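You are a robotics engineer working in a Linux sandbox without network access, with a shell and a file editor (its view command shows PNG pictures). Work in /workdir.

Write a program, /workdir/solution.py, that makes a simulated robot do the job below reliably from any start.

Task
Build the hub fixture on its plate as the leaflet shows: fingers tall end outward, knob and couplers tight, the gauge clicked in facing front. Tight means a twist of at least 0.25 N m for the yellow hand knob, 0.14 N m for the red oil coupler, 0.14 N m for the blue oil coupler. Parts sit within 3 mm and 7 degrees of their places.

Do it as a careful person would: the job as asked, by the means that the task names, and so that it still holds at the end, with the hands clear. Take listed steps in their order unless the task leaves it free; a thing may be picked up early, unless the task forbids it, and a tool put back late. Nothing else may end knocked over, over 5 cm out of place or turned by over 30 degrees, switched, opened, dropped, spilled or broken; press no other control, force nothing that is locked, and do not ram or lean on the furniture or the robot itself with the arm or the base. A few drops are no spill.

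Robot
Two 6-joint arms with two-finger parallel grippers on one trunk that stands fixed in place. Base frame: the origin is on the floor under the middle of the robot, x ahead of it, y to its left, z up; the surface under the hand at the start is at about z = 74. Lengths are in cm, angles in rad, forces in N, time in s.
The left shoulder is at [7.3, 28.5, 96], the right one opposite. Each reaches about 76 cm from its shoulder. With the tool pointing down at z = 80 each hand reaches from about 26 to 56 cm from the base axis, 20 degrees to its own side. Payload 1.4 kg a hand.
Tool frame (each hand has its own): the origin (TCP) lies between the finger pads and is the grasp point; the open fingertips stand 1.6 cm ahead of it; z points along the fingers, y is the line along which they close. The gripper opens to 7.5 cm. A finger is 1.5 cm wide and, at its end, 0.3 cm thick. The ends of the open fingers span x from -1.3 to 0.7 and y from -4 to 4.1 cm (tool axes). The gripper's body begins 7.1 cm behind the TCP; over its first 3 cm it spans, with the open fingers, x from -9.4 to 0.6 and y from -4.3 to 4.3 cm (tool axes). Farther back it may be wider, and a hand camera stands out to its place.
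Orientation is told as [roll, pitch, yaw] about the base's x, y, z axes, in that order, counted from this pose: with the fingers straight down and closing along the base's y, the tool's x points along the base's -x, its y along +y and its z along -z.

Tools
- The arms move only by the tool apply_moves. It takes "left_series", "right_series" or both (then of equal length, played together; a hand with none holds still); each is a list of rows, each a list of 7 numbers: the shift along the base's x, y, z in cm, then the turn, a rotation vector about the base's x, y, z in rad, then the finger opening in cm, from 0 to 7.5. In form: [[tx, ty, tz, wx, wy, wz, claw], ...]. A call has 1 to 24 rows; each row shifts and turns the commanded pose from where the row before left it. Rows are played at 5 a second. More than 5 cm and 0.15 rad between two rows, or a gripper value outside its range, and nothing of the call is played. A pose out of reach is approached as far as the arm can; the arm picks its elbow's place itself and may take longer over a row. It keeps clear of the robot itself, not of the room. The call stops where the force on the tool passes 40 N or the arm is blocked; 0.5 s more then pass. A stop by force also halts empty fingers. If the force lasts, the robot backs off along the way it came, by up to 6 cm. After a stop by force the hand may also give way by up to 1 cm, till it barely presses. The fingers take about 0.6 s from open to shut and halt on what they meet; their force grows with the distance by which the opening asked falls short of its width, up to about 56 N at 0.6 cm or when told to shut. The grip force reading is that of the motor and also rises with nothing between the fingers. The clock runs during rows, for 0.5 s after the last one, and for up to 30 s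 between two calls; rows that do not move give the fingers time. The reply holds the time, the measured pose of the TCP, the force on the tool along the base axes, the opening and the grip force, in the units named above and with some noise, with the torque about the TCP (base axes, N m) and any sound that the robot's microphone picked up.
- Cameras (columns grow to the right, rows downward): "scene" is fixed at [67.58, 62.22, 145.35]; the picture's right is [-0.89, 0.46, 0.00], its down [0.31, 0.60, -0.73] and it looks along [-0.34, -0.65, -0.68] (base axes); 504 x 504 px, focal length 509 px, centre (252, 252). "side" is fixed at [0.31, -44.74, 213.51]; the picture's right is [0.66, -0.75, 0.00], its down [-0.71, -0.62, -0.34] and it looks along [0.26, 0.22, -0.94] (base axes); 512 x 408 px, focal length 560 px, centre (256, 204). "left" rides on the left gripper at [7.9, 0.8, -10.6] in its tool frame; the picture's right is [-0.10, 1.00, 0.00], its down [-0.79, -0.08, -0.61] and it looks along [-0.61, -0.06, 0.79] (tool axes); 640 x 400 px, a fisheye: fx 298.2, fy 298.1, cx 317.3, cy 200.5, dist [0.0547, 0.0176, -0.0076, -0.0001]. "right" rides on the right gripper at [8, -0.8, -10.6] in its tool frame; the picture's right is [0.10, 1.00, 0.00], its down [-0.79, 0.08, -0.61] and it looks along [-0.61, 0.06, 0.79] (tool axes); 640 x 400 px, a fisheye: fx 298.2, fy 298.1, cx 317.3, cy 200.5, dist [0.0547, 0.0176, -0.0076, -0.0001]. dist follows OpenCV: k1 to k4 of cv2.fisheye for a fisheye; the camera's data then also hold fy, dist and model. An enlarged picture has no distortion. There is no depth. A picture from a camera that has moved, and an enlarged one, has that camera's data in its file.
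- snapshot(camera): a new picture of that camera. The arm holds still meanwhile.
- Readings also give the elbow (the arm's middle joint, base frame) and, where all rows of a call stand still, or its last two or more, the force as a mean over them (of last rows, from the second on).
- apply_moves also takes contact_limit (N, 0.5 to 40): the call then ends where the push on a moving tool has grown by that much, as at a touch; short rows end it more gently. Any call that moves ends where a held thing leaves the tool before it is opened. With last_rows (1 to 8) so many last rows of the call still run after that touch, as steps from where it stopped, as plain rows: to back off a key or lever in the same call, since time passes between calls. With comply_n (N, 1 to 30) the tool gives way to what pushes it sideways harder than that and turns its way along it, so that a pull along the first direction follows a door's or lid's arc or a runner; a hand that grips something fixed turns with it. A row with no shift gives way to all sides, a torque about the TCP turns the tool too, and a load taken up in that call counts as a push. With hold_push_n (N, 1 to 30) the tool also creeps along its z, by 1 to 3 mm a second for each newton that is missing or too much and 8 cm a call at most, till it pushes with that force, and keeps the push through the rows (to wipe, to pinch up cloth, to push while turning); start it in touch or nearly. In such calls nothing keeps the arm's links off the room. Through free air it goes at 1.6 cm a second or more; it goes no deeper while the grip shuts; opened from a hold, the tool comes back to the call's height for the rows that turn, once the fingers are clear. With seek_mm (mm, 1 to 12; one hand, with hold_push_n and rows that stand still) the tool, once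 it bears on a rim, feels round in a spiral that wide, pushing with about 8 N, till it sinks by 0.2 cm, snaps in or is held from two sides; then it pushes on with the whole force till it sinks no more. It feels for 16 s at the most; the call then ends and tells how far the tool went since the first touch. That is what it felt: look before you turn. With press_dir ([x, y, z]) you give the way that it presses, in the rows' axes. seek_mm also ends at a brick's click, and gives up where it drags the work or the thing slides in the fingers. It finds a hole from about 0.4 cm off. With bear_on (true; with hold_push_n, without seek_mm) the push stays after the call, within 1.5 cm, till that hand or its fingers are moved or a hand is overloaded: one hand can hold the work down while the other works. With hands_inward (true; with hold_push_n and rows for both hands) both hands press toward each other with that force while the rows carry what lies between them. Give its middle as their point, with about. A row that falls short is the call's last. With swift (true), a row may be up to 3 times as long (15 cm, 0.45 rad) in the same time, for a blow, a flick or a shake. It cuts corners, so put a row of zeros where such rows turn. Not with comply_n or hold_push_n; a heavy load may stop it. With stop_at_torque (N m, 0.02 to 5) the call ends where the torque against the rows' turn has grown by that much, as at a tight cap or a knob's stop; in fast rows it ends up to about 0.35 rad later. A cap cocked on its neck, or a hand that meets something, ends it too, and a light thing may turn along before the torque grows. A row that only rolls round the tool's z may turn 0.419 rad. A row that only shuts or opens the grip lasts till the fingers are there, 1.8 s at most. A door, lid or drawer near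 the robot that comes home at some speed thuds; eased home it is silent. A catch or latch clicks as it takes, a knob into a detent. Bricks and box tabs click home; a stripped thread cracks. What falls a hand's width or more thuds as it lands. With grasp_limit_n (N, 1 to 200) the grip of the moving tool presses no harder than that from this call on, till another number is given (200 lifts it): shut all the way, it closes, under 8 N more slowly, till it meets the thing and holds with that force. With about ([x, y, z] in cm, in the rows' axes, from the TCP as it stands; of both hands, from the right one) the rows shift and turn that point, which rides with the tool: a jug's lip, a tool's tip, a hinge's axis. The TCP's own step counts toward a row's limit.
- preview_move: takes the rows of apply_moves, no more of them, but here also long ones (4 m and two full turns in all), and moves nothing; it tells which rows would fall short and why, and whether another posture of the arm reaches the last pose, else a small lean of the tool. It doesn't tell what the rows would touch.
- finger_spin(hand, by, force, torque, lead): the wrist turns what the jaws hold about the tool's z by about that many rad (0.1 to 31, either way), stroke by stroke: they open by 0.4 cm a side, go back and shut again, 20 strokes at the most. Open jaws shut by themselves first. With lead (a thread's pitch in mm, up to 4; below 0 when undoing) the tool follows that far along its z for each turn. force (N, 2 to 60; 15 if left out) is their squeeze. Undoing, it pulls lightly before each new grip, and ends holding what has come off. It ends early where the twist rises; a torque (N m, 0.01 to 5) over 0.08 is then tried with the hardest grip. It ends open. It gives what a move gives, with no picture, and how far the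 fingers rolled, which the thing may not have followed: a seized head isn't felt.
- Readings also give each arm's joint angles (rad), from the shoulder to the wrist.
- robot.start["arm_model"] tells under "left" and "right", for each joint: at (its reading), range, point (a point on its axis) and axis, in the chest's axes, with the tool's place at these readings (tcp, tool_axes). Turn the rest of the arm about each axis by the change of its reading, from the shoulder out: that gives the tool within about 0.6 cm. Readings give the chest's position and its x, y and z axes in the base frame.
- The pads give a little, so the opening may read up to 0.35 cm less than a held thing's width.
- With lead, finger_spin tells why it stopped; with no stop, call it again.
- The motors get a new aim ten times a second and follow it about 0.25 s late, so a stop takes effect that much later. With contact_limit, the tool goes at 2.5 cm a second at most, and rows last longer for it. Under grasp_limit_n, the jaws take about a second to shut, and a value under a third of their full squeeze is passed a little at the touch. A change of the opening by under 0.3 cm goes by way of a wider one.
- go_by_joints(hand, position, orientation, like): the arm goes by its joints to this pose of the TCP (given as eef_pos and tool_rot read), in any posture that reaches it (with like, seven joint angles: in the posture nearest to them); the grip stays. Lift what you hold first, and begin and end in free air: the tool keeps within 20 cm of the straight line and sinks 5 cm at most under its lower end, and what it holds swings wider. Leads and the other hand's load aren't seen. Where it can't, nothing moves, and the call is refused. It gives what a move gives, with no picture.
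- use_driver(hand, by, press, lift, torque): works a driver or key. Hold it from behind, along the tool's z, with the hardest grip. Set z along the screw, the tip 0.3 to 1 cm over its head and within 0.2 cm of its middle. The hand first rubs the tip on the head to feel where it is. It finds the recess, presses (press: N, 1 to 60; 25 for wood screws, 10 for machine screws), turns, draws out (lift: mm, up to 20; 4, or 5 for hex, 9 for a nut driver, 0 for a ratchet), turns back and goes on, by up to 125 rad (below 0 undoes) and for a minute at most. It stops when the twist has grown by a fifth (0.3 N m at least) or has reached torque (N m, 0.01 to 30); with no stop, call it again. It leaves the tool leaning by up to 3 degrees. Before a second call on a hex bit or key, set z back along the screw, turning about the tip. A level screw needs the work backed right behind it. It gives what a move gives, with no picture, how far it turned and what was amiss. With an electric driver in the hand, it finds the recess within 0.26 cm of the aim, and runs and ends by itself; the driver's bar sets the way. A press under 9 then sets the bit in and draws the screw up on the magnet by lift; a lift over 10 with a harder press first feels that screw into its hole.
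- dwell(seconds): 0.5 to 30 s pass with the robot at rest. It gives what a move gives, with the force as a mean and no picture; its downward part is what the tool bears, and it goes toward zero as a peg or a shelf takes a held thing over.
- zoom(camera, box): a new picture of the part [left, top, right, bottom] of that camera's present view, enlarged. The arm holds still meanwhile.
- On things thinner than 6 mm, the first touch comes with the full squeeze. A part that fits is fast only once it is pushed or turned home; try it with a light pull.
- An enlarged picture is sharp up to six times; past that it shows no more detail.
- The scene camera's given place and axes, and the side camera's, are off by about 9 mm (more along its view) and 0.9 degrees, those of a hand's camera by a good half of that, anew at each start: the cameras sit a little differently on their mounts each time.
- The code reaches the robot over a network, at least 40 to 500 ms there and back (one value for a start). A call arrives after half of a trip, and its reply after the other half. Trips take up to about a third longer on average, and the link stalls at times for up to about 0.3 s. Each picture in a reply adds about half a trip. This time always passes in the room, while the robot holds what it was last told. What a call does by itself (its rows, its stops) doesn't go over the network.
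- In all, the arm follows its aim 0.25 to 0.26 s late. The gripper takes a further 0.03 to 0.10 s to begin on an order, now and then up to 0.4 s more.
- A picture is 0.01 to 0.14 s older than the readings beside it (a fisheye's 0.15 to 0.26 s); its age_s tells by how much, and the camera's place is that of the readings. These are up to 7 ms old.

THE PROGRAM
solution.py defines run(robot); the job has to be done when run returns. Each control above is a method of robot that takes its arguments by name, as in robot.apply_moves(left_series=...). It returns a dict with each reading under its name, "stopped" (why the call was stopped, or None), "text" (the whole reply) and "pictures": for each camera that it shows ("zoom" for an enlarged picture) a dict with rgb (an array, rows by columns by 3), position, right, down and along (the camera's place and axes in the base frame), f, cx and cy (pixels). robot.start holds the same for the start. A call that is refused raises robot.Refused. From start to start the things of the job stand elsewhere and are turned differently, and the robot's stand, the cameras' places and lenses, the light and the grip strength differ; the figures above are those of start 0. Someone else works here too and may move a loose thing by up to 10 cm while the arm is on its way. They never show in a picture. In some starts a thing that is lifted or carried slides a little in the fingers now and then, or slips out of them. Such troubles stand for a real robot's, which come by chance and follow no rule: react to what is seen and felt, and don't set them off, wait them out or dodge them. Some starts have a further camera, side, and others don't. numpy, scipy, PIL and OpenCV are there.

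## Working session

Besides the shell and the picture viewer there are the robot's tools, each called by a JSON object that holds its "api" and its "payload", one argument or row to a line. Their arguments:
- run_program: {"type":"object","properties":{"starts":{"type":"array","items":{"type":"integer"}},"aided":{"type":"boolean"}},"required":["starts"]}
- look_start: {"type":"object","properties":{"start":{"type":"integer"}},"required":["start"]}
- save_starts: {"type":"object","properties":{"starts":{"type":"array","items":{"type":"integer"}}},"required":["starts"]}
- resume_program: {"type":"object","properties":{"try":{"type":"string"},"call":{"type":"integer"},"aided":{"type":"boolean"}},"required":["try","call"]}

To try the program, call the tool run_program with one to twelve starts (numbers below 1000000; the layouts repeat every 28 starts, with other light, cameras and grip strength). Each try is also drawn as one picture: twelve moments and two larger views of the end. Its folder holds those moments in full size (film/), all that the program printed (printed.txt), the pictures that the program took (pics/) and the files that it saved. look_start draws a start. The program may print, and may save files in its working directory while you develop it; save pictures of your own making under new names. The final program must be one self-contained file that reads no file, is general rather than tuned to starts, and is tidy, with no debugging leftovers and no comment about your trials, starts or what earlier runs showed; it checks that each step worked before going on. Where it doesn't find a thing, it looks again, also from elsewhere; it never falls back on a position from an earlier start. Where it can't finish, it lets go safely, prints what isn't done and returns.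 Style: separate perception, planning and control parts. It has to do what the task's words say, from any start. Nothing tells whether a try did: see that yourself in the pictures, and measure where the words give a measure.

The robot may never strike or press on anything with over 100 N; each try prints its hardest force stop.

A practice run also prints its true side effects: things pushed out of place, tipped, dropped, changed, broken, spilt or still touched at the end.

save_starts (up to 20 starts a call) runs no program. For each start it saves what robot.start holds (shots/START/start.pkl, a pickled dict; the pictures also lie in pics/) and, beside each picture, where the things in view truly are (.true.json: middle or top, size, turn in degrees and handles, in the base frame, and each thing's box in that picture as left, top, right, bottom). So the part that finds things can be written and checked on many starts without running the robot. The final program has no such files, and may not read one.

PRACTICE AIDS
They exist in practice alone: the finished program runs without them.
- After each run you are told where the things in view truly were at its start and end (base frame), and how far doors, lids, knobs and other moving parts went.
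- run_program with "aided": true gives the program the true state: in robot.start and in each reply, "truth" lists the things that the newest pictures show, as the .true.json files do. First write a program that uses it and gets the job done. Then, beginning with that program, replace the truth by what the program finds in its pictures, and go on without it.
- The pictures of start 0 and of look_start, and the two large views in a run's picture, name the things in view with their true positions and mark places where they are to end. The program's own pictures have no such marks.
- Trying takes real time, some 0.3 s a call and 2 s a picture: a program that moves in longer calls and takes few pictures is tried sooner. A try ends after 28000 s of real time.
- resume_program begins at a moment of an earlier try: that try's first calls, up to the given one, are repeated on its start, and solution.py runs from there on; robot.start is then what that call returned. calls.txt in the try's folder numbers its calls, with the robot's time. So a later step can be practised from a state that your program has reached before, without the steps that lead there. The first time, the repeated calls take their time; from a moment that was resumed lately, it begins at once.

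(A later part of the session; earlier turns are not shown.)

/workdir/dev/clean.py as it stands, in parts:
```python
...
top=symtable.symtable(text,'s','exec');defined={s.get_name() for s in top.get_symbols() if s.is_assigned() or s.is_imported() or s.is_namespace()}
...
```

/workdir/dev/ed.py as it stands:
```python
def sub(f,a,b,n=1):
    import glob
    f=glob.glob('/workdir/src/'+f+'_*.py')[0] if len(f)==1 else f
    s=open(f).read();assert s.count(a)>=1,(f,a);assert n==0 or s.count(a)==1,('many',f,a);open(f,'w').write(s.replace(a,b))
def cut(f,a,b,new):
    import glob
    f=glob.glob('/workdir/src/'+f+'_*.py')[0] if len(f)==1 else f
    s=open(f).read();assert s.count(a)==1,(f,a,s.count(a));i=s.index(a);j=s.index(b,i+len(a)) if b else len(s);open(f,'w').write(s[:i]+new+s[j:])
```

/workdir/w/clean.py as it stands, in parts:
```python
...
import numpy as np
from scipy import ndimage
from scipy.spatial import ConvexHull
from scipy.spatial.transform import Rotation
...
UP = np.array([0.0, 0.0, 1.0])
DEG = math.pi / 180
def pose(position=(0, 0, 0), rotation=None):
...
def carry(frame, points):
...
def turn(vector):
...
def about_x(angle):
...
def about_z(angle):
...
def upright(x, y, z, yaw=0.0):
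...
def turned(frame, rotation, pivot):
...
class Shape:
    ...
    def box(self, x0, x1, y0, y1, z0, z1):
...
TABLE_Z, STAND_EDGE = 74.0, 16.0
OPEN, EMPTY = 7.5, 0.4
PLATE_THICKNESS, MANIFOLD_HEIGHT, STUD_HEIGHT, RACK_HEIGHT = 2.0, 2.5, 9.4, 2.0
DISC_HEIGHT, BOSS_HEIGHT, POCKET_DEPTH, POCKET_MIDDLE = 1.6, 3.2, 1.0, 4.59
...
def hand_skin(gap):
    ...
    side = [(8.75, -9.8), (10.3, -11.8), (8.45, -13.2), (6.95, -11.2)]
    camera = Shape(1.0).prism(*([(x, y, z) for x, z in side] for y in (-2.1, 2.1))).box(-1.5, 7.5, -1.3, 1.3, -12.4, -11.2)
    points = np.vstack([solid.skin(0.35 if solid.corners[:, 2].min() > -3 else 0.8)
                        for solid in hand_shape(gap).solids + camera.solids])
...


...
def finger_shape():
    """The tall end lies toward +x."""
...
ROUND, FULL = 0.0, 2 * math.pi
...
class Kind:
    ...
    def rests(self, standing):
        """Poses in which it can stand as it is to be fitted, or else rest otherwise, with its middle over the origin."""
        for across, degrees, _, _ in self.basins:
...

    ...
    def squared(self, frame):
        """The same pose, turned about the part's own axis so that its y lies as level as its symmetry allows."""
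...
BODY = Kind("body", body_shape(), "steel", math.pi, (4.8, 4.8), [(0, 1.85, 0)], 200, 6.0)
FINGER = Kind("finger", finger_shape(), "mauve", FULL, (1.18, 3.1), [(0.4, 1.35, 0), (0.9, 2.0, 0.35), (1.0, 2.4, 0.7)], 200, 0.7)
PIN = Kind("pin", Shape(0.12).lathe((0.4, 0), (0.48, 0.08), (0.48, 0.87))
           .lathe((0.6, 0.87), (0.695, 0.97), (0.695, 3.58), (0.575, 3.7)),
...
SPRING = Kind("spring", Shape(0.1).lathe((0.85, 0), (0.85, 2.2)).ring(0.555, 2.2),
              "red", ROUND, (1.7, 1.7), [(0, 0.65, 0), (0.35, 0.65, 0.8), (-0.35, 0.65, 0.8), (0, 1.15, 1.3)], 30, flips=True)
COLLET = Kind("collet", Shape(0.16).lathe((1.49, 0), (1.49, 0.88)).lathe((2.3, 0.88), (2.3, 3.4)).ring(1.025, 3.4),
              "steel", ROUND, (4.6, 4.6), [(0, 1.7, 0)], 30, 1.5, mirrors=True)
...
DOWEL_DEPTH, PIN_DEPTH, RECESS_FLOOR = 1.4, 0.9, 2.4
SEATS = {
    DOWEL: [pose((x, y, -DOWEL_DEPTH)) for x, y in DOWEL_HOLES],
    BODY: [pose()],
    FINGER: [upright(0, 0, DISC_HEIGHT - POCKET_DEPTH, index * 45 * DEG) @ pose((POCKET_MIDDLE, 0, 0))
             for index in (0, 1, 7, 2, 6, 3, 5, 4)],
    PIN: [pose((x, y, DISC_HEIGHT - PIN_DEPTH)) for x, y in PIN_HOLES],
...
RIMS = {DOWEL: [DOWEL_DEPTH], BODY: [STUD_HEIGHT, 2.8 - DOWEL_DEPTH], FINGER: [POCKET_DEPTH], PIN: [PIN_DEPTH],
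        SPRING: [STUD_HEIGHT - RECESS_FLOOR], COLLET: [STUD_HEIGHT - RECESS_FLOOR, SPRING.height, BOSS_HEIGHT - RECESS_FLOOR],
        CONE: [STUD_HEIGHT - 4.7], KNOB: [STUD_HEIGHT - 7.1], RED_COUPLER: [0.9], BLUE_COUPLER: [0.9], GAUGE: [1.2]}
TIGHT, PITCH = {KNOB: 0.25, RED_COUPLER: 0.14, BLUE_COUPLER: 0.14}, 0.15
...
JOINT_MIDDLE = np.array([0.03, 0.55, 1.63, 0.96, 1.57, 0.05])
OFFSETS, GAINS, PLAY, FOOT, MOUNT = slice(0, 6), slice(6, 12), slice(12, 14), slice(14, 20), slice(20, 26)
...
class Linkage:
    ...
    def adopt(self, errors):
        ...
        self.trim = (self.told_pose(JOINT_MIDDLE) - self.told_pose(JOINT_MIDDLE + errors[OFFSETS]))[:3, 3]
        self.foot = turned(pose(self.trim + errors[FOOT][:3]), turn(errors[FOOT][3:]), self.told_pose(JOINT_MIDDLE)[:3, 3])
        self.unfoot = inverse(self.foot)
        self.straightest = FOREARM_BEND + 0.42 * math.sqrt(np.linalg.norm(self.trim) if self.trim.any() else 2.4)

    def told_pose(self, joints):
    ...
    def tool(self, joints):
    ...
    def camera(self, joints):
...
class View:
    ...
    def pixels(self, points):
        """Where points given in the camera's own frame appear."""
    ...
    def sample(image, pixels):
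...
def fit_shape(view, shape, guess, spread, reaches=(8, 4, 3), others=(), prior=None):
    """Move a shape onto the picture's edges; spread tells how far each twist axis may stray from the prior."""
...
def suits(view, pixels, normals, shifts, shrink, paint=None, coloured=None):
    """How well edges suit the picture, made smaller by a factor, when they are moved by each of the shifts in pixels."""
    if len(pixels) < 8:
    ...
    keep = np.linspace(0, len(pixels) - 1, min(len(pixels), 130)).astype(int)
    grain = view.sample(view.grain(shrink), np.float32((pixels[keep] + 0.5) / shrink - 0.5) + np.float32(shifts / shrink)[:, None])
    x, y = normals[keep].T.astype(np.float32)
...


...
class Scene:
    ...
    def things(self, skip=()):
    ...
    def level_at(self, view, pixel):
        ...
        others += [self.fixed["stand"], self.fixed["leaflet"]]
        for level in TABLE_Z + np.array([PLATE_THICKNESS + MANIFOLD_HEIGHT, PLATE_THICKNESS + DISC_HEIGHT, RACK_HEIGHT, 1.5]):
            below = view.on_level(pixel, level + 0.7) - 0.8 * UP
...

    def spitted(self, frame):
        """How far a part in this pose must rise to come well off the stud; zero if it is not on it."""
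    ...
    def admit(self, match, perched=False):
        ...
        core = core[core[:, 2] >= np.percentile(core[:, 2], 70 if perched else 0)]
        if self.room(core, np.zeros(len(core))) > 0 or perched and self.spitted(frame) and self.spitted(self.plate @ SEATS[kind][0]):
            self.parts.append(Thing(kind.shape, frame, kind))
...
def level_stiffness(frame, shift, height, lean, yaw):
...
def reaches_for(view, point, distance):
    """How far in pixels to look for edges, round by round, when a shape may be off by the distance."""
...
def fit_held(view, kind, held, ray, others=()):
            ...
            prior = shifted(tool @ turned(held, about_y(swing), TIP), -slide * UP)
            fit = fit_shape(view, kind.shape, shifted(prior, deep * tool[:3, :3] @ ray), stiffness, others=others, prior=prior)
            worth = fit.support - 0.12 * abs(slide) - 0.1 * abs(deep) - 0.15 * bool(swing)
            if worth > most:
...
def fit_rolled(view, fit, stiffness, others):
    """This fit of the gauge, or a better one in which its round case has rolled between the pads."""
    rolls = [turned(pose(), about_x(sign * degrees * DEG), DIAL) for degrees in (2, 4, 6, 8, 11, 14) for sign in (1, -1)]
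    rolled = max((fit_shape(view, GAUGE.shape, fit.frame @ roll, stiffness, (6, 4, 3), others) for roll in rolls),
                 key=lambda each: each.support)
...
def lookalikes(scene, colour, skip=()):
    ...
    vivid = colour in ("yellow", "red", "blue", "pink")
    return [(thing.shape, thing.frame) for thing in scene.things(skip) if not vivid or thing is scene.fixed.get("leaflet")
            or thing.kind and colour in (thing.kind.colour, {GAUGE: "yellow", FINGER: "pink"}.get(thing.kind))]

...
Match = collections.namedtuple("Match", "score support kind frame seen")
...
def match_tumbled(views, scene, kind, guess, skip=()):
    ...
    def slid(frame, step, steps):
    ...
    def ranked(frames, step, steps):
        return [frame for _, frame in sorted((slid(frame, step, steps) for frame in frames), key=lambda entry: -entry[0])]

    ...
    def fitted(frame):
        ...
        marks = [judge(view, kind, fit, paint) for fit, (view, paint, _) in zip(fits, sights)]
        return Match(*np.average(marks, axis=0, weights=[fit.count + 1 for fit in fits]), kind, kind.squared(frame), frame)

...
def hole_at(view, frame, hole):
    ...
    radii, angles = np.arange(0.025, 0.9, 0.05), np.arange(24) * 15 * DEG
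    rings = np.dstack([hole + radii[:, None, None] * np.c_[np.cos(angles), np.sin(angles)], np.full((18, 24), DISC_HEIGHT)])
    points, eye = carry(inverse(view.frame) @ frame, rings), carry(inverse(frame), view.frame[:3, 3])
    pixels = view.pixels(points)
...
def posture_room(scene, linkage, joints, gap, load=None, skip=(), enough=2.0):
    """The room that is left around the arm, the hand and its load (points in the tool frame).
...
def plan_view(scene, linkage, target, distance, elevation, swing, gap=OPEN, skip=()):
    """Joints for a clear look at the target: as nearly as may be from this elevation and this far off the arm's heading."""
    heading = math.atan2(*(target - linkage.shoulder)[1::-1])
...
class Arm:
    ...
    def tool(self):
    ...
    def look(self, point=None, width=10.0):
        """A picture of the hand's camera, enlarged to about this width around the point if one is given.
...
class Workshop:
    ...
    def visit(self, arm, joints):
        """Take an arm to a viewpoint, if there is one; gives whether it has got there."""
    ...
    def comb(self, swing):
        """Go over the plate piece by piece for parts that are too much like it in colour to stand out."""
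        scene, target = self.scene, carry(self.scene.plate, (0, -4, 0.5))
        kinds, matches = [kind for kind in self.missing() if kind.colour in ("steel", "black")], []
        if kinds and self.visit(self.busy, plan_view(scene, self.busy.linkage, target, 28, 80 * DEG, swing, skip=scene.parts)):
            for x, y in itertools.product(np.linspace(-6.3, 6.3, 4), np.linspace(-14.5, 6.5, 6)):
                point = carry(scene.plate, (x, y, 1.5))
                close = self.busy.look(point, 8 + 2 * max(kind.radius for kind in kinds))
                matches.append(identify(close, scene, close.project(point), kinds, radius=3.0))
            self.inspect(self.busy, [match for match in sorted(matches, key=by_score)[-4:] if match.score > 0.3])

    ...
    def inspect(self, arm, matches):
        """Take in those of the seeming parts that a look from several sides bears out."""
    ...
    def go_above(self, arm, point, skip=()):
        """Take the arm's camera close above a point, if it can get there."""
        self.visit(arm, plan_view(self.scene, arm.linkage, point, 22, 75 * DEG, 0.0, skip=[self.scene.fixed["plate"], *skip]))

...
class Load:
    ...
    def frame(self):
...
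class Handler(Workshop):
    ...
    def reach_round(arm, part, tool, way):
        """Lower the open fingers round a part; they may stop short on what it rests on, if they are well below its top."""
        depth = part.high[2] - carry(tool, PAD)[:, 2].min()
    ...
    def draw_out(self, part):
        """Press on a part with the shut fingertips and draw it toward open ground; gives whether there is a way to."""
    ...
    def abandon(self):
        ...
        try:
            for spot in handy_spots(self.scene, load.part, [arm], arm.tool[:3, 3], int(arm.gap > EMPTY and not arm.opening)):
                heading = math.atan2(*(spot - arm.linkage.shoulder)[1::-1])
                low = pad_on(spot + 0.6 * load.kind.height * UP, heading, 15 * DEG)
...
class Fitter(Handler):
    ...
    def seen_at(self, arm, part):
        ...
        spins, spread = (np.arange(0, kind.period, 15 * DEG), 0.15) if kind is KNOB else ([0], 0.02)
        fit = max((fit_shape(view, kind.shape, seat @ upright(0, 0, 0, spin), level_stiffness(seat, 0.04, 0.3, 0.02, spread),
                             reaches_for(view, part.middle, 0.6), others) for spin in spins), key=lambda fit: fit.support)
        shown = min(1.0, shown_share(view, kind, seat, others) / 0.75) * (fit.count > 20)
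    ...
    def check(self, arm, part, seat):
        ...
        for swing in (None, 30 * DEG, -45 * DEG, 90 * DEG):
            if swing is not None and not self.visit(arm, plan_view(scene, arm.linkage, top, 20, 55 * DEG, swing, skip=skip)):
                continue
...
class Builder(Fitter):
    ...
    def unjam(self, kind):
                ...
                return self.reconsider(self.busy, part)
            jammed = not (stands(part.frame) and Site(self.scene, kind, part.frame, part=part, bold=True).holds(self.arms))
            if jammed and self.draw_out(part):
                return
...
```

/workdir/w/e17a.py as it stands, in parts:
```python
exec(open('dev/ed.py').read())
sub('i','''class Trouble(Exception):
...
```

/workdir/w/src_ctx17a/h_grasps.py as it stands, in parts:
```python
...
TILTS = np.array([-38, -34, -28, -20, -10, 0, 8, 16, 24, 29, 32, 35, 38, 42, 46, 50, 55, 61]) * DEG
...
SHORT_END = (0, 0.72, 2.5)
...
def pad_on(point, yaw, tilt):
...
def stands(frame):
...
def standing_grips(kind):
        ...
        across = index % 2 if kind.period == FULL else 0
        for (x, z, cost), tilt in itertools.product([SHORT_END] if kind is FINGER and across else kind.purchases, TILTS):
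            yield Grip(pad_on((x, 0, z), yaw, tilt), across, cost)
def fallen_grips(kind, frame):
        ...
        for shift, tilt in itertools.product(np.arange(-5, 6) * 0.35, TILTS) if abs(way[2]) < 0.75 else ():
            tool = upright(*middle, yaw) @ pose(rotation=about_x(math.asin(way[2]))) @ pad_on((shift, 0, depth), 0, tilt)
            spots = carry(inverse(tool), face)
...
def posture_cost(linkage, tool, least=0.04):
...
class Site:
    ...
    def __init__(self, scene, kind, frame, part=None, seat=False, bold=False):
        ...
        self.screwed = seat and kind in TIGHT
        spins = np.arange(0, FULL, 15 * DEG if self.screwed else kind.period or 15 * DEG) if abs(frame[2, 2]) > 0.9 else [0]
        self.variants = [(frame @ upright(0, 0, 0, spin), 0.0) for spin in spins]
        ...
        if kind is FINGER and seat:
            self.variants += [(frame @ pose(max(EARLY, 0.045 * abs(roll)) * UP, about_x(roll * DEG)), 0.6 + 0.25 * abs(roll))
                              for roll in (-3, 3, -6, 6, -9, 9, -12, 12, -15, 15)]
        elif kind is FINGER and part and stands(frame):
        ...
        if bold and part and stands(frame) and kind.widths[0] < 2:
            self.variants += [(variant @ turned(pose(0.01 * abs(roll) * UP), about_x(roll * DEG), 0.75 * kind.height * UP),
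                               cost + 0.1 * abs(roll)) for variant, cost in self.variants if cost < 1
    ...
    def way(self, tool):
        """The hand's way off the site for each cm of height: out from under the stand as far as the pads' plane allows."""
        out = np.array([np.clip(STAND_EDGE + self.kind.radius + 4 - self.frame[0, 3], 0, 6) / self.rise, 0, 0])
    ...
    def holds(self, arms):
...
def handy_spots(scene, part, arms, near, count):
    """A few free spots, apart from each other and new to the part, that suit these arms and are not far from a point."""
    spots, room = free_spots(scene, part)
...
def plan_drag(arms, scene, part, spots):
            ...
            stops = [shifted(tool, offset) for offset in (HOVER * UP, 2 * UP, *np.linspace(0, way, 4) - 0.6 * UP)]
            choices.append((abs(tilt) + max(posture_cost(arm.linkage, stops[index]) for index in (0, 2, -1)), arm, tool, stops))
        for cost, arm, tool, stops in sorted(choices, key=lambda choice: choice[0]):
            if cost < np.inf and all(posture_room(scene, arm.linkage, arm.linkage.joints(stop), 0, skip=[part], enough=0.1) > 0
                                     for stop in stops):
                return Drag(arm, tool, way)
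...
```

```bash
cd /workdir && python dev/clean.py w/clean_before.py >/dev/null && cat > w/e17b.py <<'EOF'
exec(open('dev/ed.py').read())
sub('a','from scipy import ndimage\n','')
sub('b','''for y in (-2.1, 2.1))).box(-1.5, 7.5, -1.3, 1.3, -12.4, -11.2)''','''for y in (-2.1, 2.1)))
    camera.box(-1.5, 7.5, -1.3, 1.3, -12.4, -11.2)''')
sub('b','Poses in which it can stand as it is to be fitted, or else rest otherwise, with its middle over the origin.','Poses in which it stands as it is to be fitted, or else rests otherwise, with its middle over the origin.')
sub('b','''"mauve", FULL, (1.18, 3.1), [(0.4''','''
              "mauve", FULL, (1.18, 3.1), [(0.4''')
sub('b','finger_shape(), \n','finger_shape(),\n')
sub('b','(0, 1.15, 1.3)], 30, flips=True)','(0, 1.15, 1.3)], 30,\n              flips=True)')
sub('b','''        SPRING: [STUD_HEIGHT - RECESS_FLOOR], COLLET:''','''        SPRING: [STUD_HEIGHT - RECESS_FLOOR],
        COLLET:''')
sub('c','turn(errors[FOOT][3:]), self.told_pose(JOINT_MIDDLE)[:3, 3])','turn(errors[FOOT][3:]),\n                           self.told_pose(JOINT_MIDDLE)[:3, 3])')
sub('d','How well edges suit the picture, made smaller by a factor, when they are moved by each of the shifts in pixels.','How well edges suit the picture, made smaller by a factor, when moved by each of the shifts in pixels.')
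sub('d','''    grain = view.sample(view.grain(shrink), np.float32((pixels[keep] + 0.5) / shrink - 0.5) + np.float32(shifts / shrink)[:, None])''','''    spots = np.float32((pixels[keep] + 0.5) / shrink - 0.5) + np.float32(shifts / shrink)[:, None]
    grain = view.sample(view.grain(shrink), spots)''')
sub('e','''        for level in TABLE_Z + np.array([PLATE_THICKNESS + MANIFOLD_HEIGHT, PLATE_THICKNESS + DISC_HEIGHT, RACK_HEIGHT, 1.5]):''','''        heights = np.array([PLATE_THICKNESS + MANIFOLD_HEIGHT, PLATE_THICKNESS + DISC_HEIGHT, RACK_HEIGHT, 1.5])
        for level in TABLE_Z + heights:''')
sub('e','''        if self.room(core, np.zeros(len(core))) > 0 or perched and self.spitted(frame) and self.spitted(self.plate @ SEATS[kind][0]):''','''        if (self.room(core, np.zeros(len(core))) > 0
                or perched and self.spitted(frame) and self.spitted(self.plate @ SEATS[kind][0])):''')
sub('f','@ ray), stiffness, others=others, prior=prior)','@ ray), stiffness,\n                            others=others, prior=prior)')
sub('f','DIAL) for degrees in (2, 4, 6, 8, 11, 14)','DIAL)\n             for degrees in (2, 4, 6, 8, 11, 14)')
sub('f','''for thing in scene.things(skip) if not vivid or''','''for thing in scene.things(skip)
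            if not vivid or''')
sub('f','''        return [frame for _, frame in sorted((slid(frame, step, steps) for frame in frames), key=lambda entry: -entry[0])]''','''        entries = sorted((slid(frame, step, steps) for frame in frames), key=lambda entry: -entry[0])
        return [frame for _, frame in entries]''')
sub('f','''        return Match(*np.average(marks, axis=0, weights=[fit.count + 1 for fit in fits]), kind, kind.squared(frame), frame)''','''        marks = np.average(marks, axis=0, weights=[fit.count + 1 for fit in fits])
        return Match(*marks, kind, kind.squared(frame), frame)''')
sub('f','np.sin(angles)], np.full((18, 24), DISC_HEIGHT)])','np.sin(angles)],\n                       np.full((18, 24), DISC_HEIGHT)])')
sub('g',"Joints for a clear look at the target: as nearly as may be from this elevation and this far off the arm's heading.","Joints for a clear look at the target, from about this elevation and this far off the arm's heading.")
sub('h','''        for (x, z, cost), tilt in itertools.product([SHORT_END] if kind is FINGER and across else kind.purchases, TILTS):''','''        purchases = [SHORT_END] if kind is FINGER and across else kind.purchases
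        for (x, z, cost), tilt in itertools.product(purchases, TILTS):''')
sub('h','''            tool = upright(*middle, yaw) @ pose(rotation=about_x(math.asin(way[2]))) @ pad_on((shift, 0, depth), 0, tilt)''','''            tool = pose(middle, about_z(yaw) @ about_x(math.asin(way[2]))) @ pad_on((shift, 0, depth), 0, tilt)''')
sub('h','''        spins = np.arange(0, FULL, 15 * DEG if self.screwed else kind.period or 15 * DEG) if abs(frame[2, 2]) > 0.9 else [0]''','''        step = 15 * DEG if self.screwed else kind.period or 15 * DEG
        spins = np.arange(0, FULL, step) if abs(frame[2, 2]) > 0.9 else [0]''')
sub('h','''about_x(roll * DEG)), 0.6 + 0.25 * abs(roll))
                              for roll in''','''about_x(roll * DEG)),
                               0.6 + 0.25 * abs(roll)) for roll in''')
sub('h','''            self.variants += [(variant @ turned(pose(0.01 * abs(roll) * UP), about_x(roll * DEG), 0.75 * kind.height * UP),''','''            pivot = 0.75 * kind.height * UP
            self.variants += [(variant @ turned(pose(0.01 * abs(roll) * UP), about_x(roll * DEG), pivot),''')
sub('h',"The hand's way off the site for each cm of height: out from under the stand as far as the pads' plane allows.","The hand's way off the site for each cm of height: out from under the stand, within the pads' plane.")
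sub('h',"A few free spots, apart from each other and new to the part, that suit these arms and are not far from a point.","A few free spots near a point, apart from each other and new to the part, that suit these arms.")
sub('h','''            choices.append((abs(tilt) + max(posture_cost(arm.linkage, stops[index]) for index in (0, 2, -1)), arm, tool, stops))''','''            cost = abs(tilt) + max(posture_cost(arm.linkage, stops[index]) for index in (0, 2, -1))
            choices.append((cost, arm, tool, stops))''')
sub('h','''            if cost < np.inf and all(posture_room(scene, arm.linkage, arm.linkage.joints(stop), 0, skip=[part], enough=0.1) > 0
                                     for stop in stops):''','''            if cost < np.inf and all(posture_room(scene, arm.linkage, joints, 0, skip=[part], enough=0.1) > 0
                                     for joints in map(arm.linkage.joints, stops)):''')
sub('k','''        scene, target = self.scene, carry(self.scene.plate, (0, -4, 0.5))
''','''        scene, arm, target = self.scene, self.busy, carry(self.scene.plate, (0, -4, 0.5))
''')
sub('k','self.visit(self.busy, plan_view(scene, self.busy.linkage, target','self.visit(arm, plan_view(scene, arm.linkage, target')
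sub('k','close = self.busy.look(point, 8','close = arm.look(point, 8')
sub('k','self.inspect(self.busy, [match','self.inspect(arm, [match')
sub('k','''        self.visit(arm, plan_view(self.scene, arm.linkage, point, 22, 75 * DEG, 0.0, skip=[self.scene.fixed["plate"], *skip]))''','''        skip = [self.scene.fixed["plate"], *skip]
        self.visit(arm, plan_view(self.scene, arm.linkage, point, 22, 75 * DEG, 0.0, skip=skip))''')
sub('l','Lower the open fingers round a part; they may stop short on what it rests on, if they are well below its top.','Lower the open fingers round a part; well below its top, they may stop short on what it rests on.')
sub('l','''        try:
            for spot in handy_spots(self.scene, load.part, [arm], arm.tool[:3, 3], int(arm.gap > EMPTY and not arm.opening)):''','''        holding = arm.gap > EMPTY and not arm.opening
        try:
            for spot in handy_spots(self.scene, load.part, [arm], arm.tool[:3, 3], 1) if holding else ():''')
sub('m','''        fit = max((fit_shape(view, kind.shape, seat @ upright(0, 0, 0, spin), level_stiffness(seat, 0.04, 0.3, 0.02, spread),
                             reaches_for(view, part.middle, 0.6), others) for spin in spins), key=lambda fit: fit.support)''','''        stiffness, reaches = level_stiffness(seat, 0.04, 0.3, 0.02, spread), reaches_for(view, part.middle, 0.6)
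        fit = max((fit_shape(view, kind.shape, seat @ upright(0, 0, 0, spin), stiffness, reaches, others)
                   for spin in spins), key=lambda fit: fit.support)''')
sub('m','''            if swing is not None and not self.visit(arm, plan_view(scene, arm.linkage, top, 20, 55 * DEG, swing, skip=skip)):''','''            if swing and not self.visit(arm, plan_view(scene, arm.linkage, top, 20, 55 * DEG, swing, skip=skip)):''')
sub('n','''            jammed = not (stands(part.frame) and Site(self.scene, kind, part.frame, part=part, bold=True).holds(self.arms))
            if jammed and self.draw_out(part):''','''            free = stands(part.frame) and Site(self.scene, kind, part.frame, part=part, bold=True).holds(self.arms)
            if not free and self.draw_out(part):''')
EOF
python w/e17b.py && python dev/clean.py w/clean.py | grep -v "unused local"; diff w/clean_before.py w/clean.py | grep -c '^[<>]'; grep -n "def handy_spots" -A22 src/h_grasps.py; sed -n 44,56p src/h_grasps.py; grep -n ' $' w/clean.py | head
```

```text
2896 lines; longest [(120, 1405), (120, 1741), (120, 1790), (120, 2047), (120, 2616)] over 120: 0
unused globals ['POCKET_MIDDLE']
attrs only stored []
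suspicious ['self._tone = cv2.GaussianBlur(np.log(self.rgb.astype(np.float32) + 24), (0, 0), ', 'red, green, blue = cv2.split(cv2.GaussianBlur(np.log(self.rgb.astype(np.float32)']
102
200:def handy_spots(scene, part, arms, near, count):
201-    """A few free spots near a point, apart from each other and new to the part, that suit these arms."""
202-    spots, room = free_spots(scene, part)
203-    unease = 0.6 * np.maximum(0, 4.5 - room) + 0.02 * np.linalg.norm(spots - near, axis=1)
204-    for landing in part.landings:
205-        unease += 0.8 * (np.linalg.norm((spots - landing)[:, :2], axis=1) < 7)
206-    for arm in arms:
207-        unease += 0.1 * np.abs(np.linalg.norm((spots - arm.linkage.shoulder)[:, :2], axis=1) - 40)
208-    for _ in range(min(count, len(spots))):
209-        spot = spots[unease.argmin()]
210-        unease[np.linalg.norm(spots - spot, axis=1) < 5] += 2
211-        yield spot
212-
213-
214-def plan_relay(takes, leaves, limit):
215-    """A move to a spot on the table from which a standing part can go on well; its cost is that of both moves."""
216-    best, part = NO_MOVE, takes[0].site.part
217-    scene, kind = takes[0].site.scene, part.kind
218-    for first, second in itertools.product(*({hold.arm.side: hold.arm for hold in holds}.values()
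219-                                             for holds in (takes, leaves))):
220-        fetch, bring = ([hold for hold in holds if hold.arm is arm][:5]
221-                        for holds, arm in ((takes, first), (leaves, second)))
222-        for spot in handy_spots(scene, part, (first, second), leaves[0].frame[:3, 3], 3):


def fallen_grips(kind, frame):
    """The ways to take a part that lies or leans in this pose, each judged by how much of its sides the pads cover."""
    ground = carry(frame, kind.shape.corners)[:, 2].min()
    for across, sign in itertools.product((0, 1) if kind.period == FULL else (0,), (1, -1)):
        way, face = sign * frame[:3, :3] @ CLOSINGS[across], carry(frame, kind.face(across))
        yaw, middle = math.atan2(-way[0], way[1]), face.mean(axis=0)
        depth = max(-1.0, ground + 0.17 - middle[2])
        for shift, tilt in itertools.product(np.arange(-5, 6) * 0.35, TILTS) if abs(way[2]) < 0.75 else ():
            tool = pose(middle, about_z(yaw) @ about_x(math.asin(way[2]))) @ pad_on((shift, 0, depth), 0, tilt)
            spots = carry(inverse(tool), face)
            inside = (np.cross(np.roll(PAD, 1, axis=0) - PAD, spots[:, None] - PAD)[..., 1] > 0).all(axis=1)
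```

```bash
cd /workdir && cp -r src w/src_ctx17b && python dev/clean.py | grep -v "unused local" && python -c "
import solution; print('imports')" && cp solution.py w/final_v1.py && md5sum solution.py && df -h /workdir | tail -1
```

```text
2896 lines; longest [(120, 1405), (120, 1741), (120, 1790), (120, 2047), (120, 2616)] over 120: 0
unused globals ['POCKET_MIDDLE']
attrs only stored []
suspicious ['self._tone = cv2.GaussianBlur(np.log(self.rgb.astype(np.float32) + 24), (0, 0), ', 'red, green, blue = cv2.split(cv2.GaussianBlur(np.log(self.rgb.astype(np.float32)']
imports
0841f6355ef77ed1d736f6728536ff60  solution.py
/dev/vda        252G  8.1G   74G  10% /
```

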